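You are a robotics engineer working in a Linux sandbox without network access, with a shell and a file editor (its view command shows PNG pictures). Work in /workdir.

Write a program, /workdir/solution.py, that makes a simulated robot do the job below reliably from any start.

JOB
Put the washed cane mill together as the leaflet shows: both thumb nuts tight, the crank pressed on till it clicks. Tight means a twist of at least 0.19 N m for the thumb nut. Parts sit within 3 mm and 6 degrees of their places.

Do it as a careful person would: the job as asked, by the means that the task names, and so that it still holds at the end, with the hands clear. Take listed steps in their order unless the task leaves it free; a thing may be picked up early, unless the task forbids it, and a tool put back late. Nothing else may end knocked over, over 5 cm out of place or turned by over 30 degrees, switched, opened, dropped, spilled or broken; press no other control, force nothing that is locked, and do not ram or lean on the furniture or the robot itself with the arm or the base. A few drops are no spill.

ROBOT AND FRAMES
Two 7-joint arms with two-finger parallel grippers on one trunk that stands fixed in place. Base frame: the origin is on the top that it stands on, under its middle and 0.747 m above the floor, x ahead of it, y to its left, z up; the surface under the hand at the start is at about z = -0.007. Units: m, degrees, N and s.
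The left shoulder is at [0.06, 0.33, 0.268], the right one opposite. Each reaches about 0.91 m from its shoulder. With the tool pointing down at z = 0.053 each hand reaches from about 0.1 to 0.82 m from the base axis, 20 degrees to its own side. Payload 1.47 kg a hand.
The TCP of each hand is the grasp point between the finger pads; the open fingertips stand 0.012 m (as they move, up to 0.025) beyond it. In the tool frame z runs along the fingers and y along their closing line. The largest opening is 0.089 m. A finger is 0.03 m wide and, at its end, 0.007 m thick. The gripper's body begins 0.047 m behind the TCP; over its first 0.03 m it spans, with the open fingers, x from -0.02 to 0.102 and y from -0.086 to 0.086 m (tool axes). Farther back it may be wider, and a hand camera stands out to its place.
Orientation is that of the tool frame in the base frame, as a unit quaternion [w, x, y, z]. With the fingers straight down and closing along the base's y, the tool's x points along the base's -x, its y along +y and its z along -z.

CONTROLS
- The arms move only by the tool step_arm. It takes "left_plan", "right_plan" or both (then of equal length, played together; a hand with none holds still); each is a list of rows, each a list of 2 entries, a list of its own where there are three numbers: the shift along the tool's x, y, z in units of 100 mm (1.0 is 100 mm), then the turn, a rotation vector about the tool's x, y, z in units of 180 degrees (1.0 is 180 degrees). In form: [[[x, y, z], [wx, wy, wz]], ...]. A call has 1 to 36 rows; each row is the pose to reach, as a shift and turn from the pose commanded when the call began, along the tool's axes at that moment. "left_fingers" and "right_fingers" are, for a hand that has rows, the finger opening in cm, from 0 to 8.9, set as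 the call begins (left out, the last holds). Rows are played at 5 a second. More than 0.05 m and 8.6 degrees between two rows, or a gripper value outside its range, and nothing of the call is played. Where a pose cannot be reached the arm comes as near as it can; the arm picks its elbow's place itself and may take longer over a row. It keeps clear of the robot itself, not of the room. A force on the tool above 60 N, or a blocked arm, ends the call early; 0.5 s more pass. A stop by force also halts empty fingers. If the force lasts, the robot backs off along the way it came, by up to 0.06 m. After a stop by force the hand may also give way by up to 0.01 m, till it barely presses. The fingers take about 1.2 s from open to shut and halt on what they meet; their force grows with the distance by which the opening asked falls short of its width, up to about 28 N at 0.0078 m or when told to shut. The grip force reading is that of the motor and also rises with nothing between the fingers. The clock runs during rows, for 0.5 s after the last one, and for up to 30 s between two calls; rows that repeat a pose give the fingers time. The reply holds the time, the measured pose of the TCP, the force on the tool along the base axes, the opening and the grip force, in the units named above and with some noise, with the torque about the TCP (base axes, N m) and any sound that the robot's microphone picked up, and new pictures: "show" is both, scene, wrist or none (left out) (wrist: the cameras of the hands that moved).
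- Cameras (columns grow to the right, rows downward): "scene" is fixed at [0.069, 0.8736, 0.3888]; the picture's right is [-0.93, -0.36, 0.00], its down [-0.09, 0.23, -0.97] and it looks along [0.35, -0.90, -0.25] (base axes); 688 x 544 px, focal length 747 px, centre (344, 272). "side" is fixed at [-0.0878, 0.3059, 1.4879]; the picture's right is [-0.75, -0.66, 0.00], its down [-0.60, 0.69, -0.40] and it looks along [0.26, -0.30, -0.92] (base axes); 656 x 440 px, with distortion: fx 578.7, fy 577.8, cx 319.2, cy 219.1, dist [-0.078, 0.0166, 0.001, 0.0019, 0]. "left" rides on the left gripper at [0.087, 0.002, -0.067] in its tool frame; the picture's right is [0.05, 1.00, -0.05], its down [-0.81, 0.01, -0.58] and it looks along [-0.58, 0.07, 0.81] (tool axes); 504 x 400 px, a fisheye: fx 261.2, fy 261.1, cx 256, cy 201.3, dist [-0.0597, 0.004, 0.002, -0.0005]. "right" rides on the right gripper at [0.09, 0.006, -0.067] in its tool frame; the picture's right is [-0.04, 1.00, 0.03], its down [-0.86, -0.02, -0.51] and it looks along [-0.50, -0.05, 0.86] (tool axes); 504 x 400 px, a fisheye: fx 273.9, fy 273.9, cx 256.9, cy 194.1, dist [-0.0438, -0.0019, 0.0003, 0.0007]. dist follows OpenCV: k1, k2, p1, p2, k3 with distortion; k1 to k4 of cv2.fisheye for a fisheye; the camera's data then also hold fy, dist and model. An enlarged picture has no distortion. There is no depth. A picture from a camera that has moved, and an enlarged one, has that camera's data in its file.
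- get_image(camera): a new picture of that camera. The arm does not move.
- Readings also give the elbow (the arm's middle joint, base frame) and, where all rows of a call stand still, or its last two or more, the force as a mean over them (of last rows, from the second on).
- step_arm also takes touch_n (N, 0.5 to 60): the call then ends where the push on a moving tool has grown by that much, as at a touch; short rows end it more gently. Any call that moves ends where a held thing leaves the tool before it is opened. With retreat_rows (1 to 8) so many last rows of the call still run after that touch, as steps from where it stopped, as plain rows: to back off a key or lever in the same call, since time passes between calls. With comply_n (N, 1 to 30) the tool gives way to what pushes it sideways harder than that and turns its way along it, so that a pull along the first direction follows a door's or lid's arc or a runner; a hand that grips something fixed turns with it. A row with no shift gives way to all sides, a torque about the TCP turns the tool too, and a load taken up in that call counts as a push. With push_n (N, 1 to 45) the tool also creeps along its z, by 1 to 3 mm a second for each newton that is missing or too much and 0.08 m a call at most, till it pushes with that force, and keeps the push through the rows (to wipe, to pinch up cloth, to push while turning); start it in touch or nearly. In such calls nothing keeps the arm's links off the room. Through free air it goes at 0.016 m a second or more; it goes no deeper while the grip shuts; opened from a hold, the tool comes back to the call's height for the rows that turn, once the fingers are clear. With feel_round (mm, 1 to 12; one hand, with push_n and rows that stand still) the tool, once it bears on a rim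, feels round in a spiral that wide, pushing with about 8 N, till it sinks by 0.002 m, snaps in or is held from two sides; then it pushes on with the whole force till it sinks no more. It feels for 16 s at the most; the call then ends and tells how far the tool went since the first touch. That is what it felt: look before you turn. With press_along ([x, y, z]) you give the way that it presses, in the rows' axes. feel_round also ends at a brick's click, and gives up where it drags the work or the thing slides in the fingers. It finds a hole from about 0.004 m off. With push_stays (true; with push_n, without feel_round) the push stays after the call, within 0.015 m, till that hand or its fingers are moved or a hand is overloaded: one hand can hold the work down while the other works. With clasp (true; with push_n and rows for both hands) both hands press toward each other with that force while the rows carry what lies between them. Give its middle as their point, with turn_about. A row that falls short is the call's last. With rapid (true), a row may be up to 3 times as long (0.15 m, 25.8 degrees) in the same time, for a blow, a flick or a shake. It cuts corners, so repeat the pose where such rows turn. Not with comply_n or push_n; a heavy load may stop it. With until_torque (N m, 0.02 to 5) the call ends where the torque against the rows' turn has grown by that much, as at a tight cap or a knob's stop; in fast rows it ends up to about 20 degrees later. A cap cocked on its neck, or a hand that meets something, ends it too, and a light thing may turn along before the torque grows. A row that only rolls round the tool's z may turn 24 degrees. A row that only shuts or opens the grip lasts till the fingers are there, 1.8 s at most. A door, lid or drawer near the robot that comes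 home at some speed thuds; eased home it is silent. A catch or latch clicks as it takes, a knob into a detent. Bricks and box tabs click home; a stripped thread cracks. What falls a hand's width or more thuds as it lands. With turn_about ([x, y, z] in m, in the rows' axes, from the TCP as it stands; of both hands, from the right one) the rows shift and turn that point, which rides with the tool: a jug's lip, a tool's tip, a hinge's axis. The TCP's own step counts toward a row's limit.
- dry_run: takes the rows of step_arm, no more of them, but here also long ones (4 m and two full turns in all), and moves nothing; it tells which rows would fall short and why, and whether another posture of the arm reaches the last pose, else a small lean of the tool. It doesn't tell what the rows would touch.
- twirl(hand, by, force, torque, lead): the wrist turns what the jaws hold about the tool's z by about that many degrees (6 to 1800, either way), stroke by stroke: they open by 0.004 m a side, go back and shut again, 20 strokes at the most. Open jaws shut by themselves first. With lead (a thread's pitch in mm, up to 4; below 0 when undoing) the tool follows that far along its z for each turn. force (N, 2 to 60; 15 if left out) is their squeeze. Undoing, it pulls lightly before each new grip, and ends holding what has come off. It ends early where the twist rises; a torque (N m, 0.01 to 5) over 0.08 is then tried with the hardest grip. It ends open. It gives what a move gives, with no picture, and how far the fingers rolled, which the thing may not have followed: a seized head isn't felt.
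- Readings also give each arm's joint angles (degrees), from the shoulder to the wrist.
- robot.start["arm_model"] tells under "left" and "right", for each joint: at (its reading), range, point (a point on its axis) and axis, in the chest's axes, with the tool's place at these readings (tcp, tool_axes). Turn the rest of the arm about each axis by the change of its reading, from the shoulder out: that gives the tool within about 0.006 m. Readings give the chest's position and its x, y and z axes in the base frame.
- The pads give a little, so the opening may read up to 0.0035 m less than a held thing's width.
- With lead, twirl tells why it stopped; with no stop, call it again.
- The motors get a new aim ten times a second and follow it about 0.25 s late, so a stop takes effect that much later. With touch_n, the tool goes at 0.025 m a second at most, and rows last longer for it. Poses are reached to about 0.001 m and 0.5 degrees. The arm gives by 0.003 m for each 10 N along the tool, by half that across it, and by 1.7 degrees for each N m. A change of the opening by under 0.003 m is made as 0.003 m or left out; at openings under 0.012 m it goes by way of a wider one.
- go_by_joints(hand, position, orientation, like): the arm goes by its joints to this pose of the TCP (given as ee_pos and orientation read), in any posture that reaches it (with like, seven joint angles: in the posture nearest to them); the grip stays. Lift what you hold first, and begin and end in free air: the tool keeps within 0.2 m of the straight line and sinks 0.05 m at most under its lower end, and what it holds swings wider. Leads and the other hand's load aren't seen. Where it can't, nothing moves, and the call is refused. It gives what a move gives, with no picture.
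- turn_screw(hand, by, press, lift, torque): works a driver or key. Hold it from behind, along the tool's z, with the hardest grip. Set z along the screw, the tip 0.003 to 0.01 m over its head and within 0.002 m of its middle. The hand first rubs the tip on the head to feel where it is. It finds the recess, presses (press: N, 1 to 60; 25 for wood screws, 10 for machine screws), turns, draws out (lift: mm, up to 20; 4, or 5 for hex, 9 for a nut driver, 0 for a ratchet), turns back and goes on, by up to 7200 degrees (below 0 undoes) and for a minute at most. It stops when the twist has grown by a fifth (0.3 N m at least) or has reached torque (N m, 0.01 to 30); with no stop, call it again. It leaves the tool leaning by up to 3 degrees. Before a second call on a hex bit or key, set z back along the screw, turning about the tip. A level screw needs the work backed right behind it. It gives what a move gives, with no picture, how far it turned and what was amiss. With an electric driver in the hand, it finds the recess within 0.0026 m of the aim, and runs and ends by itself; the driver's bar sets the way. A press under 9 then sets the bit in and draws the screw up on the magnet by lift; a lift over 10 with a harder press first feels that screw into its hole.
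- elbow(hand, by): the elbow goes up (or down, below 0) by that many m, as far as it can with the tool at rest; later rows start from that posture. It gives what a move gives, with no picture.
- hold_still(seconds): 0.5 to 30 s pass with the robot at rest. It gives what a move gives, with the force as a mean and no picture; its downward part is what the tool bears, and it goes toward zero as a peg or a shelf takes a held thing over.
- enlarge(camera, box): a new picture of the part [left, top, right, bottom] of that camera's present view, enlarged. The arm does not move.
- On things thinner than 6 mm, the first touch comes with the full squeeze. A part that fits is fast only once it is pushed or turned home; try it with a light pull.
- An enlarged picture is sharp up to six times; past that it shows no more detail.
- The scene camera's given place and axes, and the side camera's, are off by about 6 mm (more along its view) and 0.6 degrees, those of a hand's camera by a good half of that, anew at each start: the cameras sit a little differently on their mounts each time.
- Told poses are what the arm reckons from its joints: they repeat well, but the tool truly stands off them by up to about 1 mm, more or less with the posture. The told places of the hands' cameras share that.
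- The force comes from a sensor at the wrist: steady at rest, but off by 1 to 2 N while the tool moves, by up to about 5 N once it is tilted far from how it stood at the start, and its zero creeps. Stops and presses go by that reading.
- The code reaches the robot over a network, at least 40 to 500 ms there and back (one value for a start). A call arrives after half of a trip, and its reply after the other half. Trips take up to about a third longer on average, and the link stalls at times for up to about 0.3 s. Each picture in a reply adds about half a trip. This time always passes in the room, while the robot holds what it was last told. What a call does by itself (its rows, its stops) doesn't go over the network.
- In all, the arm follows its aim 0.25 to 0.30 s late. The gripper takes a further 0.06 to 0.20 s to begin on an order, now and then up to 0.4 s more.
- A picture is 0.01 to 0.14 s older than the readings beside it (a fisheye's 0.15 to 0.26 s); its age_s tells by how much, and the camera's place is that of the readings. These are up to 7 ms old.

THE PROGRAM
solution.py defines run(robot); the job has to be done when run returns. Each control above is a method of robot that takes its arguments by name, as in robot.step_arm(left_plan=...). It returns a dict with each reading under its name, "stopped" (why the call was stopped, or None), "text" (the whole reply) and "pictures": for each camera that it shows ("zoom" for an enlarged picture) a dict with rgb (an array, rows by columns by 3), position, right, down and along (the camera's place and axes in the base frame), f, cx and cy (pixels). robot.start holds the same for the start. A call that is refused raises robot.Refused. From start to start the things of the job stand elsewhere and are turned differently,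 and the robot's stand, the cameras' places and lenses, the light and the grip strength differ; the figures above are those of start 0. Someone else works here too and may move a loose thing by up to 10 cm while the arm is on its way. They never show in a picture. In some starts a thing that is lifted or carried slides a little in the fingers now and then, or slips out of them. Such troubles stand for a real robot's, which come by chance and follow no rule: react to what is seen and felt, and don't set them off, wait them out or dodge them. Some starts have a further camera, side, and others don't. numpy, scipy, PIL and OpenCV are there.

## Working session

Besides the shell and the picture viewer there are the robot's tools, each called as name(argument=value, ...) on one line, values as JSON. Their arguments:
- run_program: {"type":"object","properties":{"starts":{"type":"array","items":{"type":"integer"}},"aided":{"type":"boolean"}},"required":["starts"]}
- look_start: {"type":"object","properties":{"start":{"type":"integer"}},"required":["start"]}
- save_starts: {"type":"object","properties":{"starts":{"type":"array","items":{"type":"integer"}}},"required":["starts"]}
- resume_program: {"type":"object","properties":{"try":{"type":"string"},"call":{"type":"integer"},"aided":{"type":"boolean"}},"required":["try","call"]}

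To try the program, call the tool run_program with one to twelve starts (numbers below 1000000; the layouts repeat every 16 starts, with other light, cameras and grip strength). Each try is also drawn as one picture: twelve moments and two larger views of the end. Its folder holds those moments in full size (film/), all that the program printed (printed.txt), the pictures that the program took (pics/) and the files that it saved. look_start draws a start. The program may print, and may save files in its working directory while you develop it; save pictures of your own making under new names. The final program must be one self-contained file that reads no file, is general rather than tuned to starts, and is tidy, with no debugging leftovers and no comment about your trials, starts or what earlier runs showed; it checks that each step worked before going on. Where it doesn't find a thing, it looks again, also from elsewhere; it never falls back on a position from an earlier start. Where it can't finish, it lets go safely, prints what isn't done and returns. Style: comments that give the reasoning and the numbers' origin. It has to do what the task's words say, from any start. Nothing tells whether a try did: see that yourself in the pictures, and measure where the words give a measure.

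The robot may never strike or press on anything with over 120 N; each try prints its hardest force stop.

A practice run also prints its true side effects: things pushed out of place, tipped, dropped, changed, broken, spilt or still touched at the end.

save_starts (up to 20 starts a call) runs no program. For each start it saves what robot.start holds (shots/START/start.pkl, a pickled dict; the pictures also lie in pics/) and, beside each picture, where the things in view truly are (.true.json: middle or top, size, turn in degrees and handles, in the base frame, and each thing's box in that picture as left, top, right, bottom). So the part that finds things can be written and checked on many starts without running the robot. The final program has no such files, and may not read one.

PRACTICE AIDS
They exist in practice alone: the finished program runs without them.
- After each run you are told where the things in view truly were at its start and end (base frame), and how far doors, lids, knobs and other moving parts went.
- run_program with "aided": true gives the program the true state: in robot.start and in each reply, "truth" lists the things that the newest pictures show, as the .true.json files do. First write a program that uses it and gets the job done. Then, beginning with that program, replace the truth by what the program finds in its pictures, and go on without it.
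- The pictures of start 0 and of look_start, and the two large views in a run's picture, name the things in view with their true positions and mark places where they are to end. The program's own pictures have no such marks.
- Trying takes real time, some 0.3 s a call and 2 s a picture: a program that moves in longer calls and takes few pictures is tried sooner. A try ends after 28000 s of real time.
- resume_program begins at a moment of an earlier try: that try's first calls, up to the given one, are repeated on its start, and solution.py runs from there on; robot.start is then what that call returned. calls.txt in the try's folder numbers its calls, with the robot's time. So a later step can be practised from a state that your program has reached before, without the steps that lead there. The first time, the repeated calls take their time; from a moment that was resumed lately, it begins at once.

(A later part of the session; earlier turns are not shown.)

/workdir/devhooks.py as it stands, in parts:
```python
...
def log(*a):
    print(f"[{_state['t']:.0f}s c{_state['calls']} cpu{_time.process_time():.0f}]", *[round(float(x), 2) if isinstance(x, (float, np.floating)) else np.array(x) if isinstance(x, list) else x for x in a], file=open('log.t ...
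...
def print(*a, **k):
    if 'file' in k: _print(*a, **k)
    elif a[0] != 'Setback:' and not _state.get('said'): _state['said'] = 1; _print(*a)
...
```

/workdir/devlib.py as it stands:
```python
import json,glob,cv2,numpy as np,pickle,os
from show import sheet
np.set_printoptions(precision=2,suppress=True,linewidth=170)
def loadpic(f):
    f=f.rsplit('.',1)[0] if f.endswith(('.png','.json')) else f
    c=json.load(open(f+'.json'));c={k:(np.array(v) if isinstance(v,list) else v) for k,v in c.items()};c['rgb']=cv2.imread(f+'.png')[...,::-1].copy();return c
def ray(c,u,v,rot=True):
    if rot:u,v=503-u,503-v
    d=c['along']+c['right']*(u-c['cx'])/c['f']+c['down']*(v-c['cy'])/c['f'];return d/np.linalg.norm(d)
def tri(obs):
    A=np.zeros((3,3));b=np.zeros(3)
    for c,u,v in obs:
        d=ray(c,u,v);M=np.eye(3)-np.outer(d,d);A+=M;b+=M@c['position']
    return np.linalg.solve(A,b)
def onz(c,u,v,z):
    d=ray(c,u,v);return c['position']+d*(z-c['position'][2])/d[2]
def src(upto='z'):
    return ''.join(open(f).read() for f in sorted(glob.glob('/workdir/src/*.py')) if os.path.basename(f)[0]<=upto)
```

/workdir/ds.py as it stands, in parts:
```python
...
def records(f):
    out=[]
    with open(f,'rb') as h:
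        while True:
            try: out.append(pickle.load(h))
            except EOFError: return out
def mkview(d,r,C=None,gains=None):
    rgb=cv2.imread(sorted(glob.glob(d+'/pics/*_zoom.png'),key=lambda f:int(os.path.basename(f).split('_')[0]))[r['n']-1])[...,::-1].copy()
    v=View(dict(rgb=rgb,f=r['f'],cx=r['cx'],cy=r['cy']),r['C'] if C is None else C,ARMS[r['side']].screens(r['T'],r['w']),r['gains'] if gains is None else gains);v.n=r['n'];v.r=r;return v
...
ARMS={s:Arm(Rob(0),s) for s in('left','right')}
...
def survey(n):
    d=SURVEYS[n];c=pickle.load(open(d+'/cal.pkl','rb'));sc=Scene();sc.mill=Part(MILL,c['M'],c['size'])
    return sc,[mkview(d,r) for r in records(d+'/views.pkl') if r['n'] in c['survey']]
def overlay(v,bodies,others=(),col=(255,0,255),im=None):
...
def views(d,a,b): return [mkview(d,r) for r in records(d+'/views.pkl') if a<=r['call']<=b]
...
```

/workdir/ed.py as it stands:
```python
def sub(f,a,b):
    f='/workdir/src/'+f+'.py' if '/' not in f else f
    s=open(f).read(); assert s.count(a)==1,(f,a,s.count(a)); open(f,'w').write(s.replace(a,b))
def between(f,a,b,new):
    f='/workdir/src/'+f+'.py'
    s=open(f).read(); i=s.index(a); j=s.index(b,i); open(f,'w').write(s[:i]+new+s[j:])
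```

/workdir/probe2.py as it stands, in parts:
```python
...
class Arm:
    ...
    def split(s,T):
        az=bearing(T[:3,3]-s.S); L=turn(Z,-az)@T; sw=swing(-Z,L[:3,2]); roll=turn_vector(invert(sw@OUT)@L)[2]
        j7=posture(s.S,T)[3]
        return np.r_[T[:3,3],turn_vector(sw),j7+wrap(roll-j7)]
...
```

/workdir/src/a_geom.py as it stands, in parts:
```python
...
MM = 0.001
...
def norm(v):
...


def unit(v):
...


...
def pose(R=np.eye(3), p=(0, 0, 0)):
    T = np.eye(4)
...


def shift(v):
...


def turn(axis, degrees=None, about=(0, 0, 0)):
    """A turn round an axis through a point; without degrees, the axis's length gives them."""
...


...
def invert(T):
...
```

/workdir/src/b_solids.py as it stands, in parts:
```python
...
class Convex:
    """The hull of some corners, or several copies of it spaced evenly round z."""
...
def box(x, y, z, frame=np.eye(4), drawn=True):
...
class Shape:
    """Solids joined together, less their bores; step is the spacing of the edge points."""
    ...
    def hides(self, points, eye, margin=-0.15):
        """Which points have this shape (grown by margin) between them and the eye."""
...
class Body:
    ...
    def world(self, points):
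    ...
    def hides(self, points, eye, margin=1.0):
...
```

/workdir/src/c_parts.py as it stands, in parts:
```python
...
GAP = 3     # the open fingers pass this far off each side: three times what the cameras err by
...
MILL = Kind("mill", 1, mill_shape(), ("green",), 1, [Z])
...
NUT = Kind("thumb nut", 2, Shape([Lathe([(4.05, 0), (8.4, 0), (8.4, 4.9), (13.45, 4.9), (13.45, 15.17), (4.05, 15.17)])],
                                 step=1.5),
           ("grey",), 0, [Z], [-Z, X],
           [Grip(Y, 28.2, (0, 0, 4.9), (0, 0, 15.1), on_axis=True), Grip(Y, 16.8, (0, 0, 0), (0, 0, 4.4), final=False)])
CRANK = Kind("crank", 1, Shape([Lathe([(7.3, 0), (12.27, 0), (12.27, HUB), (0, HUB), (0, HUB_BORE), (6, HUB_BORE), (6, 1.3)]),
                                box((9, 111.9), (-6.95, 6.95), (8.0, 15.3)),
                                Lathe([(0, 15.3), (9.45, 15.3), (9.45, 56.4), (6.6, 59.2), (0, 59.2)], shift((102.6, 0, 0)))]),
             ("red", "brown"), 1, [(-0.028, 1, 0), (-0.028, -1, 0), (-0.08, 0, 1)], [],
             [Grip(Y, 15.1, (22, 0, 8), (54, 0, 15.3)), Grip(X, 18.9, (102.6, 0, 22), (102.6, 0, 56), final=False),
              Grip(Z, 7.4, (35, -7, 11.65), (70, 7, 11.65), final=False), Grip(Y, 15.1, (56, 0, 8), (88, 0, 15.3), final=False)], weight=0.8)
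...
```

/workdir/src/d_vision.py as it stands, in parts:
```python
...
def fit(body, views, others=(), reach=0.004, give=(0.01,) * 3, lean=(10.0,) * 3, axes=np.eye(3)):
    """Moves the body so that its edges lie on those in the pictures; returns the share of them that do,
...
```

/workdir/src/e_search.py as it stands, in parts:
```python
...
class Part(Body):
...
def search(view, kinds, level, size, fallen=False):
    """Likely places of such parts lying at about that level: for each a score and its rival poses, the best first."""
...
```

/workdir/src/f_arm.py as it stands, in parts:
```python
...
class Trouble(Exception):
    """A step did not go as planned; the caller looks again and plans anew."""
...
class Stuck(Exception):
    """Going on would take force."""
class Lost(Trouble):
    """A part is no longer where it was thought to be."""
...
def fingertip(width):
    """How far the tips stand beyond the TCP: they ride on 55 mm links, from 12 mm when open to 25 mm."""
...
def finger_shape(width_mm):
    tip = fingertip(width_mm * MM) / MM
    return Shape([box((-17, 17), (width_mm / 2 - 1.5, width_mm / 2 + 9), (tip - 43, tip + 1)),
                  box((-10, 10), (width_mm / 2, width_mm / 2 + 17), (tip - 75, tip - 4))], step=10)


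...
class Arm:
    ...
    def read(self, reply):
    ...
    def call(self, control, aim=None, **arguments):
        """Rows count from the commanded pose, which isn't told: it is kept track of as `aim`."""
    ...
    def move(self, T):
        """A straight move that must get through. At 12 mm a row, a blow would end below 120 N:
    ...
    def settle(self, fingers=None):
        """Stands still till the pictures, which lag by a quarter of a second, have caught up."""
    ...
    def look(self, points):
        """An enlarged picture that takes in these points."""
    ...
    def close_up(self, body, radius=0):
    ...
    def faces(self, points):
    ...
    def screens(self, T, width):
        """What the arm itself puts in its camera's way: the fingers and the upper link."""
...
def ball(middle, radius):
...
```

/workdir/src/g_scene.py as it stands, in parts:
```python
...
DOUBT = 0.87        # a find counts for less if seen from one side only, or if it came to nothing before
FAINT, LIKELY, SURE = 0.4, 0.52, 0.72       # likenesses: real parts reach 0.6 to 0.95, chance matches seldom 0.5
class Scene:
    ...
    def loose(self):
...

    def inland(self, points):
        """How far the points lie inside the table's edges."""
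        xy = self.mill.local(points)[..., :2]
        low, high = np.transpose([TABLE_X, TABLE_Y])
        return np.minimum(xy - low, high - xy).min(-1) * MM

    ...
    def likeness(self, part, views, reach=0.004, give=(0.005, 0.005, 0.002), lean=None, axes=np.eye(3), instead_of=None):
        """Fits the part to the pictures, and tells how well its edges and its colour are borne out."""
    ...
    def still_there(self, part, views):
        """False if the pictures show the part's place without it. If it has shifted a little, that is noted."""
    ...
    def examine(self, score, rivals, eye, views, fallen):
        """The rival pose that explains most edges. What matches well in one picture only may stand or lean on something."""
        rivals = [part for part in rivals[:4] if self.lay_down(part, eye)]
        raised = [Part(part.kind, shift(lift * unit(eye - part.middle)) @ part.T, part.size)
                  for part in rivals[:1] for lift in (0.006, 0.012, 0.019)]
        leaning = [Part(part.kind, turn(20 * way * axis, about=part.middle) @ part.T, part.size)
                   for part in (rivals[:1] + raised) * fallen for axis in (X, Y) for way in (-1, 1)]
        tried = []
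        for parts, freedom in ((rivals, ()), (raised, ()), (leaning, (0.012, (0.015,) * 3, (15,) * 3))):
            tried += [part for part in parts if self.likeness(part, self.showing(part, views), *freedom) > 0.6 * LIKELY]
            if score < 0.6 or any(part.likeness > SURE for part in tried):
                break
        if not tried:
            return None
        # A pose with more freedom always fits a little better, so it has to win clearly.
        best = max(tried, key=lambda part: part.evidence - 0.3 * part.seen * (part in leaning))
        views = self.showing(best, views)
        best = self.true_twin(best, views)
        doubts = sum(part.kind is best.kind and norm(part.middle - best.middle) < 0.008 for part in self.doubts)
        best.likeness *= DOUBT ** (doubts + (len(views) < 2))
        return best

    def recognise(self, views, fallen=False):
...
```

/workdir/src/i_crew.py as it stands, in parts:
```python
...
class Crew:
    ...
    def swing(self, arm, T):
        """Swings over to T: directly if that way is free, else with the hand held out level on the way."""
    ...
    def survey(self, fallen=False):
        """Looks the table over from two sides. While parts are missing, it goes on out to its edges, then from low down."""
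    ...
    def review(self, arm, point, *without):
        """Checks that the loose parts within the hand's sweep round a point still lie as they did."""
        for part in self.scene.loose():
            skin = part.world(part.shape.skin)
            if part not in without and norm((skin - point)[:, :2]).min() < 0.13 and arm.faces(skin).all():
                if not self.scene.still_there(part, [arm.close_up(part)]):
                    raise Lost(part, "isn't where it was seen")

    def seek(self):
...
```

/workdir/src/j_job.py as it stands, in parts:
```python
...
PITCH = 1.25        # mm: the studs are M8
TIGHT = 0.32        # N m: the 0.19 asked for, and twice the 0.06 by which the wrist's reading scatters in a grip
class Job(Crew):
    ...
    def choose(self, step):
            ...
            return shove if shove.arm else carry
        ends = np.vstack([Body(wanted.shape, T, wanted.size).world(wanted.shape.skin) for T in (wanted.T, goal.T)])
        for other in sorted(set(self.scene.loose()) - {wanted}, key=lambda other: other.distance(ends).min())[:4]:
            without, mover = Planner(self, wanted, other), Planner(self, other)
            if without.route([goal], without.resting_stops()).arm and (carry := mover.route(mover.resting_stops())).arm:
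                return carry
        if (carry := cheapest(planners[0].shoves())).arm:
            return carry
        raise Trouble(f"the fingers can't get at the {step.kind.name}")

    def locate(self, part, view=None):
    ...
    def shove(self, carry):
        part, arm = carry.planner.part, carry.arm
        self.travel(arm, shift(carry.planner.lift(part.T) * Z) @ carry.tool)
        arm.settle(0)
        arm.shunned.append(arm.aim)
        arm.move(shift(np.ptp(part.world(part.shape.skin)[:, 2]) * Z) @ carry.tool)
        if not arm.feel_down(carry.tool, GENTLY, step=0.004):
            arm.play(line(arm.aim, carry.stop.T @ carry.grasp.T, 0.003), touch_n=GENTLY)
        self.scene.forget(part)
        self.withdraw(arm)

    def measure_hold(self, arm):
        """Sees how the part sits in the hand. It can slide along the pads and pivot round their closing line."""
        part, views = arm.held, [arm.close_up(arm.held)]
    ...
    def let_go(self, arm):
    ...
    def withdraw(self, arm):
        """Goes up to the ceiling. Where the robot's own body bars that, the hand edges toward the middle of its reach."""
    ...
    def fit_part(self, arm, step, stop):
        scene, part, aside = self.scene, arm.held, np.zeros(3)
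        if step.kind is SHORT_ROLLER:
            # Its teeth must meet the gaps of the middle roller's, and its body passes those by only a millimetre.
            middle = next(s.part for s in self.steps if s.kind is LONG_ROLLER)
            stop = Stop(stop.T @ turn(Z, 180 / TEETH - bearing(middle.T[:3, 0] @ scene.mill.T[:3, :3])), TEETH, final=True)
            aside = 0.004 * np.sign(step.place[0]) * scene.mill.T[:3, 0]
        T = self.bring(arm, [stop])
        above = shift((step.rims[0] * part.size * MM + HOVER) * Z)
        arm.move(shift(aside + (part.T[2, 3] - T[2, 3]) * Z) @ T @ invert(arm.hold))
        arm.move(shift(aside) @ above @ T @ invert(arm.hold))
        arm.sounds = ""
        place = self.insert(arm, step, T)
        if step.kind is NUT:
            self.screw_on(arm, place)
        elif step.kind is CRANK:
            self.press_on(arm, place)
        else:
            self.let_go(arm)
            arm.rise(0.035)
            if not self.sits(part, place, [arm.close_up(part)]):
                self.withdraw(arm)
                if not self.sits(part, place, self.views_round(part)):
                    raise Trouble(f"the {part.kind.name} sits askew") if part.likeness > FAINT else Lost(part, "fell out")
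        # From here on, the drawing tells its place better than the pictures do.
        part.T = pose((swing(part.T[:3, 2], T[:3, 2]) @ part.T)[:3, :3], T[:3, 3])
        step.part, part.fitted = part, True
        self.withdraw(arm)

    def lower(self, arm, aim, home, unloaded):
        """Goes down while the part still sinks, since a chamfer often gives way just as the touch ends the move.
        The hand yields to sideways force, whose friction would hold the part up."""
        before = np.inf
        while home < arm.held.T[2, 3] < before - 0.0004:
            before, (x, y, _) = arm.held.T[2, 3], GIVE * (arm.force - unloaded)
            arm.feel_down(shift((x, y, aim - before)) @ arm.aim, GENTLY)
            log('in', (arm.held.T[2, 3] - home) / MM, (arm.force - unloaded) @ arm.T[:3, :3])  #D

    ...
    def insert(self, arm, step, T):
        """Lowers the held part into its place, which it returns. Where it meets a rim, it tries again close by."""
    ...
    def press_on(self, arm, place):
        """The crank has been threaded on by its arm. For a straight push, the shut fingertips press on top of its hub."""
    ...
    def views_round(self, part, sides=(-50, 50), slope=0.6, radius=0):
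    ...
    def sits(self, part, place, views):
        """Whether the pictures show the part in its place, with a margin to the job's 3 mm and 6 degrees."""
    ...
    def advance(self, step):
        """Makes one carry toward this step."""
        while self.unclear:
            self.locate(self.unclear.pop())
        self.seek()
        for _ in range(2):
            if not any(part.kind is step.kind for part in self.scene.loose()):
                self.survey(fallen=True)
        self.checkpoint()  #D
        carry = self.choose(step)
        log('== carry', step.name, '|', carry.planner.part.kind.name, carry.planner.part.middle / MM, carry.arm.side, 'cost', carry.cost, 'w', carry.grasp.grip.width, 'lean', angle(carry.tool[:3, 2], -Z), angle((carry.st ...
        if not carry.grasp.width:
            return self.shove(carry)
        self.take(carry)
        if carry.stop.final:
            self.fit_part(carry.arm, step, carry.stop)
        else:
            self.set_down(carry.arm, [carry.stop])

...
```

```bash
cd /workdir; export OPENBLAS_NUM_THREADS=1; cat > t_mask.py <<'EOF'
from ds import *
# mosaic of all enlarged pictures, in tool coordinates, per finger opening; overlay what the model hides
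import collections
runs=sys.argv[1:] or ['040_start46','040_start45','040_start59','040_start33']
N=150
az,el=np.meshgrid(np.radians(np.linspace(-58,58,N*2)),np.radians(np.linspace(-48,40,int(N*1.5))))
bins=collections.defaultdict(list)
for d in runs:
    d='runs/'+d
    pics=sorted(glob.glob(d+'/pics/*_zoom.png'),key=lambda f:int(os.path.basename(f).split('_')[0]))
    for r in records(d+'/views.pkl'):
        if r['side']=='left': bins[d,int(r['w']*1000//3)].append((pics[r['n']-1],r))
out=[]
def mosaic(items):
    r0=items[0][1];M=invert(r0['T'])@r0['C']
    rho=np.hypot(az,el);dirs=np.stack([np.sin(rho)*az/rho,np.sin(rho)*el/rho,np.cos(rho)],-1)
    z=unit(np.array([-0.56,0,0.83]));x=np.array([0,1.,0]);y=np.cross(z,x)
    dirs=dirs@np.array([x,y,z])
    im=np.zeros(az.shape+(3,),np.uint8);im[...]=(0,0,120)
    for f,r in sorted(items,key=lambda it:it[1]['f'],reverse=True):
        M=invert(r['T'])@r['C'];q=dirs@M[:3,:3];rgb=cv2.imread(f)
        uv=q[...,:2]/np.maximum(q[...,2:],1e-3)*r['f']+(r['cx'],r['cy'])
        ok=(uv>0).all(-1)&(uv<np.array(rgb.shape[1::-1])-1).all(-1)
        im[ok]=rgb[uv[ok][:,1].astype(int),uv[ok][:,0].astype(int)]
    im=(255*(im/255.)**0.6).astype(np.uint8)
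    w=np.median([r['w'] for f,r in items]);eye=M[:3,3]
    P=(eye+0.25*dirs).reshape(-1,3);hid=np.zeros(len(P),bool)
    for b in ARMS['left'].screens(r0['T'],w)[1:]:
        b.T=invert(r0['T'])@b.T
        hid|=b.hides(P,eye)
    hid=hid.reshape(az.shape).astype(np.uint8)
    im[(cv2.dilate(hid,np.ones((3,3),np.uint8))-hid)>0]=(255,0,255)
    cv2.putText(im,f'{w*1000:.0f} n{len(items)}',(5,215),0,0.6,(0,255,0),2)
    return im
best={}
for (d,b),items in bins.items():
    cover=len({tuple((8*(invert(r['T'])@r['C'])[:3,2]).round()) for f,r in items})
    k=[0,1,2,3,4,5,6,7][np.searchsorted([2,6,9,12,15,19,25],b,side='right')]
    if cover>best.get(k,(0,))[0]: best[k]=(cover,items)
ims=[mosaic(best[k][1]) for k in sorted(best)]
ims.append(mosaic(bins['runs/040_start46',int(records('runs/040_start46/views.pkl')[[r['call'] for r in records('runs/040_start46/views.pkl')].index(595)]['w']*1000//3)]))
while len(ims)%3: ims.append(ims[0]*0)
cv2.imwrite('v/a.png',np.vstack([np.hstack(ims[i:i+3]) for i in range(0,len(ims),3)]))
EOF
python3 t_mask.py
```

```text
(no output)
```

View /workdir/v/a.png

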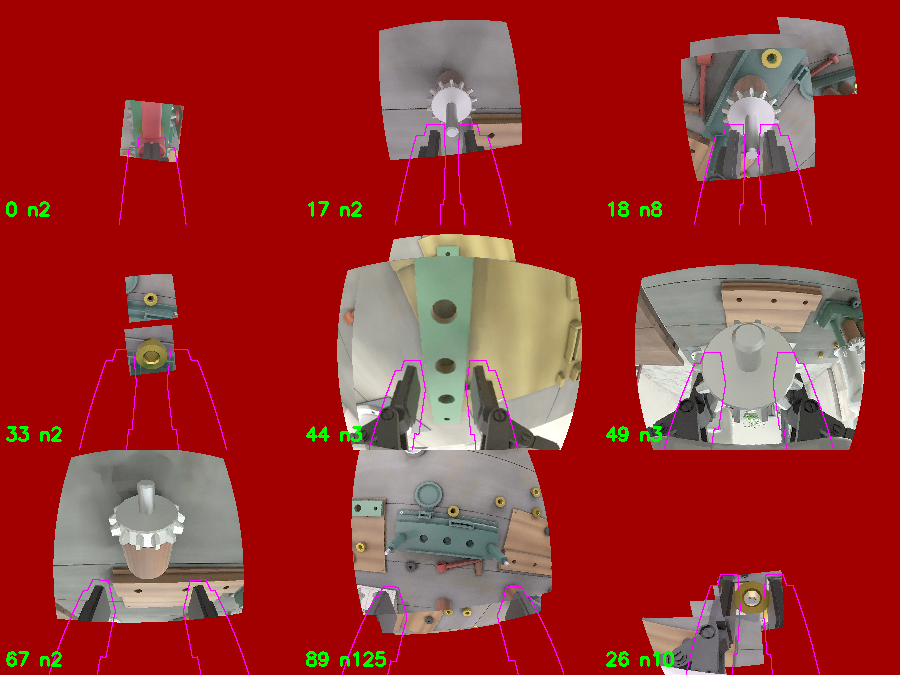

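```bash
cd /workdir; export OPENBLAS_NUM_THREADS=1; python3 - <<'EOF'
from ed import *
sub('f_arm','''    tip = fingertip(width_mm * MM) / MM
    return Shape([box((-17, 17), (width_mm / 2 - 1.5, width_mm / 2 + 9), (tip - 43, tip + 1)),
                  box((-10, 10), (width_mm / 2, width_mm / 2 + 17), (tip - 75, tip - 4))], step=10)
''','''    """Half a hand, as its camera sees it: the pad, the finger, its outer link and the front of the gripper's body."""
    tip, y = fingertip(width_mm * MM) / MM, width_mm / 2
    link = [(x, y + out, tip - back) for x in (-12, 12) for out, back in ((0, 38), (20, 38), (56, 72), (56, 85), (0, 85))]
    return Shape([box((-17, 17), (y - 1.5, y + 9), (tip - 43, tip + 1)), box((-10, 10), (y, y + 17), (tip - 75, tip - 4)),
                  Convex(link), box((-27, 27), (0, 55), (-90, -44))], step=10)
''')
EOF
python3 t_mask.py
```

```text
(no output)
```

View /workdir/v/a.png

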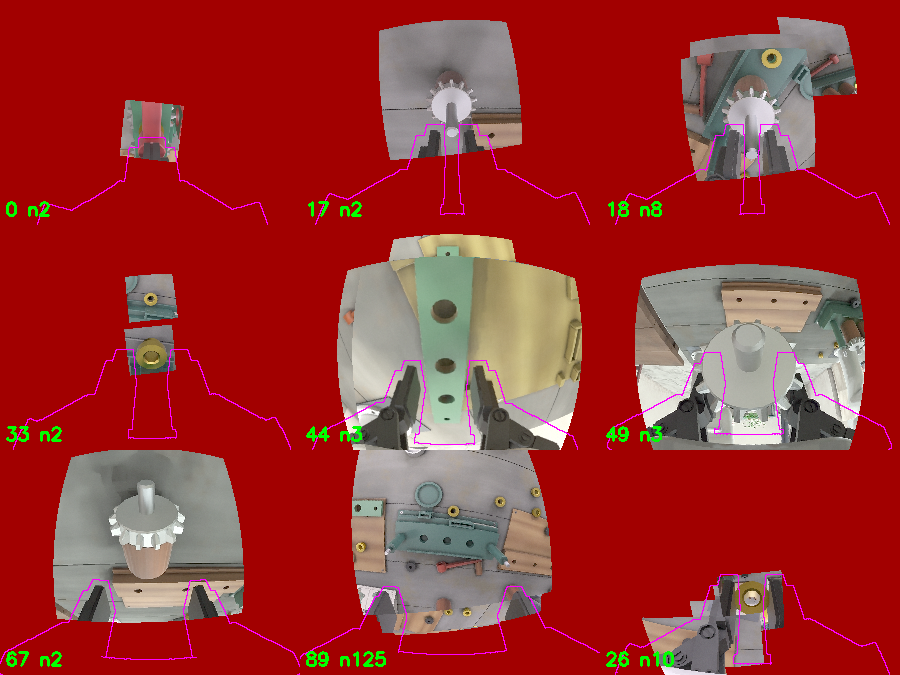

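```bash
cd /workdir; awk '/    def call/,/    def look/' src/f_arm.py | cut -c1-200; awk '/^class Part/,/def twin/' src/e_search.py | cut -c1-200; cat ed.py
```

```text
    def call(self, control, aim=None, **arguments):
        """Rows count from the commanded pose, which isn't told: it is kept track of as `aim`."""
        try:
            reply = self.read(getattr(self.robot, control)(**arguments))
        except self.robot.Refused as refusal:
            raise Refusal(f"{control} was refused: {refusal}") from None
        self.aim = self.T if aim is None or reply["stopped"] else aim
        self.sounds += " ".join(line for line in reply["text"].splitlines() if line.startswith("heard"))
        if self.held:
            self.held.T = self.T @ self.hold
            if "left the tool" in (reply["stopped"] or "") or self.width < 0.4 * self.grasp.width:
                part, self.held = self.held, None
                raise Lost(part, "slipped out of the fingers")
        return reply

    def posture(self, T):
        """Joint angles for tool poses with the elbow straight up, whether they are in easy reach, and points along the forearm."""
        x, z = T[..., :3, 0], T[..., :3, 2]
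        wrist = flange = T[..., :3, 3] - WRIST_BACK * z - self.shoulder
        for i in range(10):
            out, length = unit(wrist * [1, 1, 0]), np.clip(norm(wrist), 0.06, UPPER_ARM + FOREARM - 1e-4)
            rise = np.arcsin(unit(wrist)[..., 2])
            upper = rise + np.arccos((UPPER_ARM ** 2 + length ** 2 - FOREARM ** 2) / (2 * UPPER_ARM * length))
            fore = (rise - np.arccos((FOREARM ** 2 + length ** 2 - UPPER_ARM ** 2) / (2 * FOREARM * length))
                    - np.radians(FORE_SKEW))
            along, hinge = out * np.cos(fore)[..., None] + Z * np.sin(fore)[..., None], np.cross(out, Z)
            offset = unit(along - dot(along, z)[..., None] * z if i else np.cross(hinge, z))
            change = flange - WRIST_OUT * offset - wrist
            wrist = wrist + change * (0.6 if i else 1)
        bent = np.cross(z, offset)
        j2 = 90 - np.degrees(upper) - UPPER_SKEW
        j5 = np.degrees(np.arctan2(dot(np.cross(hinge, bent), along), dot(hinge, bent)))
        j7 = np.degrees(np.arctan2(dot(np.cross(offset, x), z), dot(offset, x)))
        joints = np.stack([bearing(out), j2, 0 * j2, 90 - j2 - np.degrees(fore), j5, angle(along, z), j7], -1)
        # Keep off the stretched and the folded arm, the straight wrist, the own column and the joints' ends.
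        easy = ((norm(wrist) < 0.635) & (norm(wrist[..., :2]) > 0.125) & (norm(change) < 0.003)
                & np.all((joints > [-115, -90, -1, 0, -125, 13, -174]) & (joints < [115, 100, 1, 178.5, 125, 150, 174]), axis=-1))
        elbow = UPPER_ARM * (out * np.cos(upper)[..., None] + Z * np.sin(upper)[..., None])
        return joints, easy, self.shoulder + np.array([wrist + share * (elbow - wrist) for share in (0, 0.2, 0.4, 0.6, 0.8, 1)])

    def tool_at(self, joints):
        T = pose(np.transpose(self.model["tool_axes"]), self.model["tcp"])
        for point, axis, degrees in reversed(list(zip(self.model["point"], self.model["axis"],
                                                      self.signs * joints - self.model["at"]))):
            T = turn(axis, degrees, np.array(point)) @ T
        return shift(self.chest) @ T

    def balls(self, T, width, gap_mm=0):
        """Middles and radii of the balls that stand for the hand, its camera and the forearm."""
        hand = np.vstack([hand_balls(round(width / MM), gap_mm), np.c_[apply(self.mount, CAMERA[:, :3]), CAMERA[:, 3]]])
        forearm = np.moveaxis(self.posture(T)[2], 0, -2)
        return np.concatenate([apply(T, hand[:, :3]), forearm], axis=-2), np.r_[hand[:, 3], [0.055] * 6]

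    def elbow_room(self, middles, radii):
        """The gap that such balls leave to this arm's upper link, to its column, and to the other arm, which waits upright.
        The distances are those at which dry_run begins to refuse."""
        hand, upper = middles[..., :-6, :] - self.shoulder, middles[..., -1:, :] - self.shoulder
        along = np.clip(dot(hand, upper) / UPPER_ARM ** 2, 0, 1)
        own = np.minimum(norm(hand - along[..., None] * upper) - 0.072, norm(hand[..., :2]) - 0.085) - radii[:-6]
        other = norm(middles[..., :2] - self.shoulder[:2] * [1, -1]) - radii - np.where(middles[..., 2] > 0.19, 0.145, 0.085)
        # The other's shoulder isn't round: depending on the side, up to 20 mm less will do.
        return np.minimum(own.min(-1), np.maximum(other, other / 3).min(-1))

    def held_out(self, azimuth, radius):
        return shift(self.shoulder) @ turn(Z, azimuth) @ shift((radius, 0, 0.11)) @ DOWN

    def swing_to(self, T, halvings=2):
        """By the joints, which also puts the elbow back up: under rows alone it drifts sideways.
        Where the even way strays 0.2 m from the straight line or sinks by 0.05, the robot would pick another, so it is halved."""
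        way = np.array([self.tool_at(joints) for joints in np.linspace(self.joints, self.posture(T)[0], 9)])
        points = way[:, :3, 3]
        if halvings and (norm(points[4] - points[::8].mean(0)) > 0.14 or points[:, 2].min() < points[::8, 2].min() - 0.03):
            self.swing_to(way[4], halvings - 1)
            return self.swing_to(T, halvings - 1)
        x, y, z, w = Rotation.from_matrix(T[:3, :3]).as_quat().tolist()
        reply = self.call("go_by_joints", T, hand=self.side, position=T[:3, 3].tolist(), orientation=[w, x, y, z],
                          like=(self.signs * self.posture(T)[0]).tolist())
        if reply["stopped"]:
            raise Trouble(reply["stopped"])

    def play(self, poses, fingers=None, **options):
        if fingers is not None:
            options[self.side + "_fingers"] = float(np.clip(fingers, 0, WIDEST) * 100)
        for i in range(0, len(poses), 36):
            steps = invert(self.aim) @ np.array(poses[i:i + 36])
            rows = np.stack([steps[:, :3, 3] * 10, turn_vector(steps) / 180], axis=1)
            reply = self.call("step_arm", self.aim @ steps[-1], **{self.side + "_plan": rows.tolist()}, **options)
            if reply["stopped"]:
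                break
        return reply

    def move(self, T):
        """A straight move that must get through. At 12 mm a row, a blow would end below 120 N:
        60 N at the stop, and 50 N more for the 15 mm that the arm runs on. On the way down, a touch ends it."""
        options = {"touch_n": WARILY} if T[2, 3] < self.aim[2, 3] - 0.002 else {}
        if stopped := self.play(line(self.aim, T, 0.012) + [T], **options)["stopped"]:
            raise Trouble(stopped)
        log('home', (self.T[:3, 3] - T[:3, 3]) / MM, turn_vector(self.T @ invert(T)))  #D
        if norm(self.T[:3, 3] - T[:3, 3]) > 0.005:
            self.aim = self.T
            self.shunned.append(T)
            raise Barred("the arm fell short of its aim")
        # The arm ends some 0.4 mm off, mostly by chance, so only a share of that is put down to sag.
        self.aim = blend(T, self.T, 0.25)

    def rise(self, height):
        self.move(shift(height * Z) @ self.aim)

    def feel_down(self, T, force, step=0.001):
        """Lines up over T and creeps down to it; tells whether something pushed back on the way."""
        start = shift((self.aim - T)[2, 3] * Z) @ T
        if not np.allclose(start, self.aim, atol=[0.01, 0.01, 0.01, 0.0003]):
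            self.play(line(self.aim, start, 0.002))
        stopped = self.play(line(self.aim, T, step), touch_n=force)["stopped"]
        if stopped:
            self.aim = shift((self.T - T)[2, 3] * Z) @ T
        return bool(stopped)

    def press(self, force, unloaded, T=None):
        """Pushes plumb down, while it turns to T if that is given, and lets off again till the force reads as unloaded.
        The push leaves the aim up to 0.8 mm deeper for each newton; with no load, the aim is where the tool is."""
        rows = [self.aim] * 10 if T is None else line(self.aim, T, 0.002, 4) + [T]
        self.play(rows, push_n=force, press_along=(-self.aim[2, :3]).tolist())
        log('pressed', force, self.T[:3, 3] / MM, self.force - unloaded, self.torque)  #D
        for _ in range(12):
            if norm(load := self.force - unloaded) > 2.5:
                self.play([shift(GIVE * load) @ self.aim] * 2)
        self.aim = pose(self.aim[:3, :3], self.T[:3, 3])

    def settle(self, fingers=None):
        """Stands still till the pictures, which lag by a quarter of a second, have caught up."""
        if fingers is not None and abs(fingers - self.width) > 0.003:
            return self.play([self.aim] * 2, fingers)
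        return self.call("hold_still", self.aim, seconds=0.5)

    def look(self, points):
class Part(Body):
    def __init__(self, kind, T, size):
        super().__init__(kind.shape, T, size)
        self.kind, self.fitted, self.likeness = kind, False, 1.0
        self.certain = False    # whether it has been told from its twin, from near by and all round
        self.leeway = 6         # by how many degrees it may lie off the pose that its grasp was planned for

    @property
    def bottom(self):
        return self.world(self.shape.hull)[:, 2].min()

    @property
    def tippy(self):
        return self.middle[2] > self.bottom + 0.032

    @property
    def attitude(self):
        return pose(self.T[:3, :3])

    def twin(self):
def sub(f,a,b):
    f='/workdir/src/'+f+'.py' if '/' not in f else f
    s=open(f).read(); assert s.count(a)==1,(f,a,s.count(a)); open(f,'w').write(s.replace(a,b))
def between(f,a,b,new):
    f='/workdir/src/'+f+'.py'
    s=open(f).read(); i=s.index(a); j=s.index(b,i); open(f,'w').write(s[:i]+new+s[j:])
```

```bash
cd /workdir; for s in 33 42 44 47 48 50 52 59; do echo "== $s: $(grep -c '== carry' runs/040_start$s/log.txt) carries"; grep TROUBLE runs/040_start$s/log.txt | cut -c1-110 | head -14; done
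```

```text
== 33: 23 carries
[343s c226 cpu99] TROUBLE the bush slipped out of the fingers
[881s c529 cpu133] TROUBLE the bush slipped out of the fingers
== 42: 23 carries
[317s c178 cpu71] TROUBLE the bush slipped out of the fingers
[757s c388 cpu87] TROUBLE the cup looks different from near by
== 44: 23 carries
[548s c299 cpu75] TROUBLE the short-axle roller slipped out of the fingers
[995s c499 cpu101] TROUBLE the chute lies otherwise than it seemed
[1385s c681 cpu120] TROUBLE the thumb nut slipped out of the fingers
== 47: 21 carries
[274s c194 cpu69] TROUBLE the bush slipped out of the fingers
[592s c389 cpu84] TROUBLE the feed plate slipped out of the fingers
== 48: 23 carries
[345s c227 cpu55] TROUBLE the bush slipped out of the fingers
[926s c578 cpu84] TROUBLE the top plate slipped out of the fingers
[1778s c870 cpu113] TROUBLE the crank can't be put there as it is held
[1781s c874 cpu113] TROUBLE the crank slipped out of the fingers
== 50: 24 carries
[445s c281 cpu65] TROUBLE the short-axle roller isn't where it was seen
[1454s c744 cpu100] TROUBLE the thumb nut isn't where it was seen
== 52: 20 carries
[1032s c581 cpu62] TROUBLE the thumb nut isn't where it was seen
== 59: 27 carries
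[87s c62 cpu8] TROUBLE the mill's base doesn't show clearly enough
[428s c280 cpu67] TROUBLE the bush slipped out of the fingers
[1335s c781 cpu120] TROUBLE the bush slipped out of the fingers
[1722s c988 cpu142] TROUBLE the bush can't be put there as it is held
```

```bash
cd /workdir; export OPENBLAS_NUM_THREADS=1; python3 - <<'EOF'
from ed import *
between('j_job','    def screw_on(self','    def press_on(self','''    def reach_for_nut(self, arm, nut, place):
        """Sets the open fingers round the nut, with the wrist's axis on the stud's and their tips at the foot of its rim.
        Let go, a nut sinks by up to 5 mm to where its thread begins, so its height is taken from a picture."""
        views = [arm.look(ball(place[:3, 3] + 0.012 * Z, 0.026))]
        trials = [Part(NUT, shift(up * MM * Z) @ place, nut.size) for up in range(0, 13, 2)]
        trials = [trial for trial in trials if self.scene.likeness(trial, views, 0.002, (0.0004, 0.0004, 0.002), instead_of=nut) > LIKELY]
        nut.T = shift((max(trials, key=lambda trial: trial.evidence, default=nut).T - place)[2, 3] * Z) @ place
        log('nut at', (nut.T - place)[2, 3] / MM, 'hand says', (arm.T @ arm.hold - place)[2, 3] / MM, [(round(t.likeness, 2), round((t.T - place)[2, 3] / MM, 1)) for t in trials])  #D
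        tool = shift(nut.T[:3, 3] + (0.005 + fingertip(arm.grasp.width)) * Z) @ pose((swing(arm.T[:3, 2], -Z) @ arm.T)[:3, :3])
        arm.hold = invert(tool) @ nut.T
        arm.move(tool)

    def screw_on(self, arm, place):
        """Turns the nut down till the wrist feels it tight: five to seven turns. One that binds early or never bites is taken off again."""
        nut = self.let_go(arm)
        self.reach_for_nut(arm, nut, place)
        for calls in range(1, 7):
            stopped = arm.call("twirl", hand=arm.side, by=720, force=15, torque=TIGHT, lead=PITCH)["stopped"] or ""
            log('twirl', stopped, calls, ((arm.T @ arm.hold)[:3, 3] - place[:3, 3]) / MM, arm.sounds)  #D
            if arm.width < arm.grasp.width / 2:
                raise Lost(nut, "isn't on its stud")
            nut.T = arm.T @ arm.hold
            self.reach_for_nut(arm, nut, place)
            if "torque asked for" in stopped:
                if nut.T[2, 3] < place[2, 3] + 0.002:
                    return
                break
        for _ in range(calls + 1):
            arm.call("twirl", hand=arm.side, by=-720, force=25, lead=-PITCH)
            log('undo', arm.width)  #D
            if arm.width < arm.grasp.width + GAP * MM:
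                arm.held = nut
                raise Trouble("the thumb nut didn't run down its thread")
        raise Stuck("a thumb nut neither gets tight nor comes off")

''')
EOF
grep -h "twirl the twist" runs/0[34]*_start*/log.txt | sed 's/.*asked for//' | awk '{gsub(/[\[\]]/," "); print $1, $4}' | sort -k2 -n | awk '{a[NR]=$0} END{for(i=1;i<=NR;i++) if(i<6||i>NR-8) print a[i]; print NR}'; grep -h "twirl" runs/0[34]*_start*/log.txt | sed 's/.*\] twirl //; s/ [0-9]*\.0 .*//' | sort | uniq -c
```

```text
2150.0 -4.09
2265.0 -3.5
1916.0 -3.39
2122.0 -2.69
2249.0 -2.24
2222.0 1.81
1903.0 1.87
2068.0 1.9
1893.0 2.42
2249.0 2.52
2294.0 2.74
1924.0 3.19
2293.0 3.38
78
    192 None
      1 the jaws are shut, and hold nothing
     78 the twist at the wrist rose to the torque asked for
```

```bash
cd /workdir; export OPENBLAS_NUM_THREADS=1; python3 - <<'EOF'
from ed import *
between('j_job','    def screw_on(self','    def press_on(self','''    def screw_on(self, arm, place):
        """Turns the nut down till the wrist feels it tight, which takes five to seven turns.
        One that binds early or never bites is taken off again."""
        nut = self.let_go(arm)
        for calls in range(1, 7):
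            self.reach_for_nut(arm, nut, place)
            stopped = arm.call("twirl", hand=arm.side, by=720, force=15, torque=TIGHT, lead=PITCH)["stopped"] or ""
            nut.T = arm.T @ arm.hold
            log('twirl', stopped, calls, (nut.T - place)[:3, 3] / MM, arm.sounds)  #D
            if arm.width < arm.grasp.width / 2:
                raise Lost(nut, "isn't between the fingers")
            if "torque asked for" in stopped:
                # The hand may fall behind the nut on the way down, so where it ends high, a picture decides.
                proud, nut.T = (nut.T - place)[2, 3], place
                if proud < 0.002 or self.sits(nut, place, [arm.close_up(nut)]):
                    return
                break
        for _ in range(calls + 1):
            arm.call("twirl", hand=arm.side, by=-720, force=25, lead=-PITCH)
            log('undo', arm.width)  #D
            if arm.width < arm.grasp.width + GAP * MM:
                arm.held = nut
                raise Trouble("the thumb nut didn't run down its thread")
        raise Stuck("a thumb nut neither gets tight nor comes off")

''')
sub('j_job','''        place = self.insert(arm, step, T)
        if step.kind is NUT:
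            self.screw_on(arm, place)
        elif step.kind is CRANK:
            self.press_on(arm, place)
        else:
''','''        try:
            place = self.insert(arm, step, T)
            if step.kind is NUT:
                self.screw_on(arm, place)
        except Lost:
            # It has left the fingers right over its place, so that is where to look first.
            arm.settle(arm.grasp.opening)
            raise self.mishap(arm, part, T, "slipped from the fingers onto its place") from None
        if step.kind is CRANK:
            self.press_on(arm, place)
        elif step.kind is not NUT:
''')
sub('j_job','''            self.withdraw(arm)
            self.sits(crank, place, self.views_round(crank))
            raise Trouble("the crank didn't click") if crank.likeness > FAINT else Lost(crank, "fell off")
''','''            raise self.mishap(arm, crank, place, "didn't click")
''')
sub('j_job','''    def lower(self, arm, aim''','''    def mishap(self, arm, part, place, what):
        """Sees how a part that couldn't be fitted has been left, so that it can be taken up again; returns the trouble."""
        self.withdraw(arm)
        self.sits(part, place, self.views_round(part))
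        return Trouble(f"the {part.kind.name} {what}") if part.likeness > FAINT else Lost(part, "fell off the mill")

    def lower(self, arm, aim''')
sub('j_job','''        raise Trouble(f"the fingers can't get at the {step.kind.name}")
''','''        wanted.balks += 1
        # What stays out of reach after several close looks may well be a chance match, so the search begins anew.
        raise Lost(wanted, "can't be got at") if wanted.balks > 2 else Trouble(f"the fingers can't get at the {step.kind.name}")
''')
sub('e_search','''        self.leeway = 6 ''','''        self.balks = 0          # how often no way was found to take it
        self.leeway = 6 ''')
sub('g_scene','''        doubts = sum(part.kind is best.kind and norm(part.middle - best.middle) < 0.008 for part in self.doubts)
        best.likeness *= DOUBT ** (doubts + (len(views) < 2))
        return best
''','''        if best.likeness < SURE or len(views) < 2:
            best.likeness *= DOUBT ** (self.times_doubted(best) + (len(views) < 2))
        return best
''')
sub('g_scene','''    def inland(self''','''    def times_doubted(self, part):
        return sum(other.kind is part.kind and norm(other.middle - part.middle) < 0.008 for other in self.doubts)

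    def inland(self''')
sub('i_crew','''        """Checks that the loose parts within the hand's sweep round a point still lie as they did."""
        for part in self.scene.loose():
            skin = part.world(part.shape.skin)
            if part not in without and norm((skin - point)[:, :2]).min() < 0.13 and arm.faces(skin).all():
                if not self.scene.still_there(part, [arm.close_up(part)]):
''','''        """Checks that the loose parts within the hand's sweep round a point still lie as they did.
        One that has twice been missed and found again at the same spot is just hard to see from here."""
        for part in self.scene.loose():
            skin = part.world(part.shape.skin)
            if part not in without and norm((skin - point)[:, :2]).min() < 0.13 and arm.faces(skin).all():
                if self.scene.times_doubted(part) < 2 and not self.scene.still_there(part, [arm.close_up(part)]):
''')
sub('j_job','''        for _ in range(2):
            if not any(part.kind is step.kind for part in self.scene.loose()):
                self.survey(fallen=True)
''','''        # At the second search, the finds that came to nothing before get another chance.
        for doubts in (self.scene.doubts, []):
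            if not any(part.kind is step.kind for part in self.scene.loose()):
                self.scene.doubts = doubts
                self.survey(fallen=True)
''')
EOF
sed -n 1,22p runs/040_start59/log.txt | cut -c1-200; awk '/def find_mill/,/def survey_views/' src/i_crew.py
```

```text
[14s c8 cpu2] mill 0.0 0.33 1014 [ 313.73 -192.01   25.41] -93.99
[14s c9 cpu2] mill 0.0 0.1 1191 [459.33  96.41   2.55] 83.0
[28s c16 cpu2] mill -0.2 0.74 1095 [ 317.57 -215.06   25.3 ] -94.01
[46s c31 cpu2] via 2 8.0
[87s c62 cpu8] calib 7
[87s c62 cpu8] TROUBLE the mill's base doesn't show clearly enough
[105s c69 cpu8] mill 0.0 0.74 1034 [ 316.21 -205.38   27.38] -93.91
[158s c108 cpu9] via 2 8.0
[167s c115 cpu14] calib 9
[167s c115 cpu14] [  4.08   0.18   6.81   0.06   0.05  -0.03  -0.42  -0.08   9.49  -0.03   0.1    0.03  -4.55 -12.03 -28.49   0.11  -0.03  -0.11   3.68] rms 1.21 [1.84 0.3  0.64 5.44 0.28 2.88 0.45 0.
[167s c115 cpu15] calib 14
[167s c115 cpu15] [ 3.34  1.96  4.56  0.14  0.1  -0.08 -0.95 -0.41  7.45 -0.18  0.09  0.04  0.17  0.57  0.73  0.07 -0.06  0.09  4.09] rms 0.57 [0.47 0.39 0.3  0.71 0.31 0.45 0.51 0.25 3.05 0.71 0.36 0
[167s c115 cpu16] calib 14
[167s c115 cpu16] [ 3.2   2.71  3.57  0.19  0.1  -0.06 -0.93 -0.22  6.62 -0.19  0.09  0.04  0.06  0.04 -0.03  0.05 -0.05 -0.01  4.28] rms 0.25 [0.33 0.5  0.41 0.72 0.37 0.37 0.55 0.24 0.32 0.52 0.46 0
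[240s c194 cpu17] leaflet 215
[240s c194 cpu17] [114 550] [203.98 204.15]
[240s c194 cpu55] found feed plate 0.91 [ 356.97 -592.18   41.82] tilt 0.0
[240s c194 cpu55] found top plate 0.9 [ 227.39 -505.76   21.  ] tilt 0.0
[240s c194 cpu55] found strainer 0.87 [ 288.95 -572.33   16.15] tilt 0.0
[240s c194 cpu55] found crank 0.87 [ 390.27 -499.1    13.84] tilt 93.94
[240s c194 cpu55] found bush 0.84 [461.66  31.17   8.57] tilt 0.0
[240s c194 cpu55] found cup 0.84 [  62.71 -515.33   15.18] tilt 0.0
    def find_mill(self):
        """Looks along the table, from the middle outward, for the mill's base."""
        for y in (0.0, -0.2, 0.2, -0.45, 0.45):
            target = np.array([0.35, y, 0])
            arm = self.stand_over(target, 0.55)
            for _, (mill, *_) in search(arm.look(ball(target, 0.36)[[0, 1, 3, 4]]), [MILL], 0, 1)[:2]:
                view = arm.look(ball(mill.middle, 1.15 * mill.radius))
                for reach in (0.016, 0.006):
                    fit(mill, [view], reach=reach, give=(0.02,) * 3, lean=(1, 1, 10))
                log('mill', y, mill.support, mill.seen, mill.T[:3, 3] / MM, bearing(mill.T[:3, 0]))  #D
                if mill.support > 0.55 and mill.seen > 400:
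                    self.scene.mill = mill
                    return
        raise Trouble("the mill's base is nowhere to be seen")

    def calibrate(self):
        """The hands' cameras sit some millimetres off their told places, and the holes leave about one.
        So each camera sees the mill from seven sides, and what makes all views agree is taken as true:
        the cameras' places, the mill's pose and the kit's size."""
        mill, arms, sightings = self.scene.mill, sorted(self.arms, key=lambda arm: arm.parked), []
        ray = (arms[0].T @ arms[0].mount - mill.T)[:3, 3]
        for arm in arms:
            target = mill.world((0, -25, 50))
            for distance, slant, side, heading in ((0.52, 10, 180, 0), (0.33, 20, 110, 110), (0.48, 45, 100, 110), (0.38, 45, 0, 0),
                                                   (0.30, 20, 0, 0), (0.48, 45, -100, -110), (0.33, 20, -110, -110)):
                toward = (turn(Z, bearing(target - arm.shoulder) + side) @ turn(Y, slant))[:3, 2]
                self.stand_over(target, distance, toward, heading, [arm])
                view = arm.look(ball(mill.middle, 1.05 * mill.radius))
                sightings.append((arm, view, view.T))
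            arm.gains = colour_gains([view for owner, view, _ in sightings if owner is arm])
        marks = np.array([(-100, 0, 150), (100, 0, 150), (-100, -50, 40), (100, 30, 40)])

        def unpack(x):
            placed = shift(x[12:15] * MM) @ turn(x[15:18], about=mill.T[:3, 3]) @ level
            return {arm: shift(c[:3] * MM) @ turn(c[3:]) for arm, c in zip(self.arms, (x[:6], x[6:12]))}, placed, 1 + x[18] / 100

        def misfit(x):
            corrections, T, size = unpack(x)
            # One picture can't tell a large mill from a near one: the marks scale about the lens.
            errors = [seen * size - apply(invert(told @ corrections[arm]) @ T, marks * size * MM) for arm, told, seen in good]
            return np.r_[np.ravel(np.divide(errors, (0.0004, 0.0004, 0.0008))), x[:12] / np.tile([3, 3, 5, 0.4, 0.4, 0.4], 2), x[15:17] / 0.05, x[18] / 3]

        # Kits differ by 5 % in size, and by as much does the distance at which the mill was found.
        for reach, shares in ((0.014, (-0.04, 0, 0.04)), (0.008, (0,)), (0.003, (0,))):
            good = []
            for arm, view, told in sightings:
                seen = max((Part(MILL, shift(share * ray) @ mill.T, mill.size) for share in shares),
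                           key=lambda trial: fit(trial, [view], reach=reach, give=(0.02,) * 3, lean=(1, 1, 2)))
                if seen.support > 0.5:
                    good.append((arm, told, apply(invert(view.T), seen.world(marks)) / seen.size))
            log('calib', len(good))  #D
            if any(sum(owner is arm for owner, _, _ in good) < 3 for arm in self.arms):
                raise Trouble("the mill's base doesn't show clearly enough")
            level = shift(mill.T[:3, 3]) @ turn(Z, bearing(mill.T[:3, 0]))
            solution = least_squares(misfit, np.zeros(19), loss="soft_l1", f_scale=1.5)
            log(solution.x.round(2), 'rms', np.std(solution.fun[:-15]) / 2, np.abs(solution.fun[:-15]).reshape(-1, 12).max(1) / 2)  #D
            corrections, mill.T, mill.size = unpack(solution.x)
            for arm, view, told in sightings:
                arm.correction, view.T = corrections[arm], told @ corrections[arm]

    def survey_views(self, sideways, out):
```

```bash
cd /workdir; export OPENBLAS_NUM_THREADS=1; grep -h "\] calib" runs/0{36,37,38,39,40}_start*/log.txt | awk '{printf "%s ", $NF}'; echo; cat > t_cal2.py <<'EOF'
from ds import *
import re
d='runs/'+sys.argv[1]
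L=open(d+'/log.txt').read().splitlines()
i=next(i for i,l in enumerate(L) if '] calib' in l);m=[l for l in L[:i] if '] mill' in l][-1]
c0=int(re.search(r' c(\d+) ',m)[1]);c1=int(re.search(r' c(\d+) ',L[i])[1])
p=np.array(m.split('[')[2].split(']')[0].split(),float)*MM;h=float(m.split()[-1])
V=views(d,c0,c1);T=shift(p)@turn(Z,h);ray=V[0].eye-p
for name,shares,sc in(('old',(-0.04,0,0.04),0),('scaled',(-0.04,0,0.04),1),('5',(-0.06,-0.03,0,0.03,0.06),1)):
    print(name,[round(max(fit(Part(MILL,shift(s*ray)@T,1-sc*s),[v],reach=0.014,give=(0.02,)*3,lean=(1,1,2)) for s in shares),2) for v in V[1:]])
EOF
python3 t_cal2.py 040_start59 | sed 's/np.float[0-9]*//g'; python3 t_cal2.py 040_start33 | sed 's/np.float[0-9]*//g'
```

```text
11 14 14 13 14 14 13 14 14 11 14 14 11 14 14 13 14 14 11 14 14 12 14 14 14 14 14 14 14 14 14 14 14 14 14 14 10 14 14 12 14 14 12 14 14 14 14 14 14 14 14 12 14 14 14 14 14 14 14 14 14 13 14 14 14 14 13 14 14 7 14 14 11 14 14 14 14 14 14 14 14 14 14 14 14 14 14 12 14 14 14 14 14 14 14 14 14 14 14 14 14 14 7 9 14 14 
old [(0.8), (0.64), (0.79), (0.77), (0.74), (0.43), (0.36), (0.81), (0.29), (0.35), (0.42), (0.74), (0.41), (0.47)]
scaled [(0.8), (0.64), (0.79), (0.77), (0.75), (0.77), (0.48), (0.81), (0.77), (0.4), (0.72), (0.74), (0.67), (0.72)]
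5 [(0.8), (0.63), (0.79), (0.78), (0.75), (0.77), (0.77), (0.81), (0.76), (0.75), (0.72), (0.74), (0.68), (0.72)]
old [(0.76), (0.74), (0.7), (0.73), (0.68), (0.8), (0.68), (0.72), (0.65), (0.68), (0.75), (0.65), (0.53), (0.64)]
scaled [(0.75), (0.74), (0.7), (0.74), (0.68), (0.8), (0.68), (0.72), (0.65), (0.68), (0.75), (0.65), (0.53), (0.64)]
5 [(0.76), (0.74), (0.7), (0.73), (0.68), (0.8), (0.68), (0.72), (0.65), (0.68), (0.75), (0.65), (0.52), (0.65)]
```

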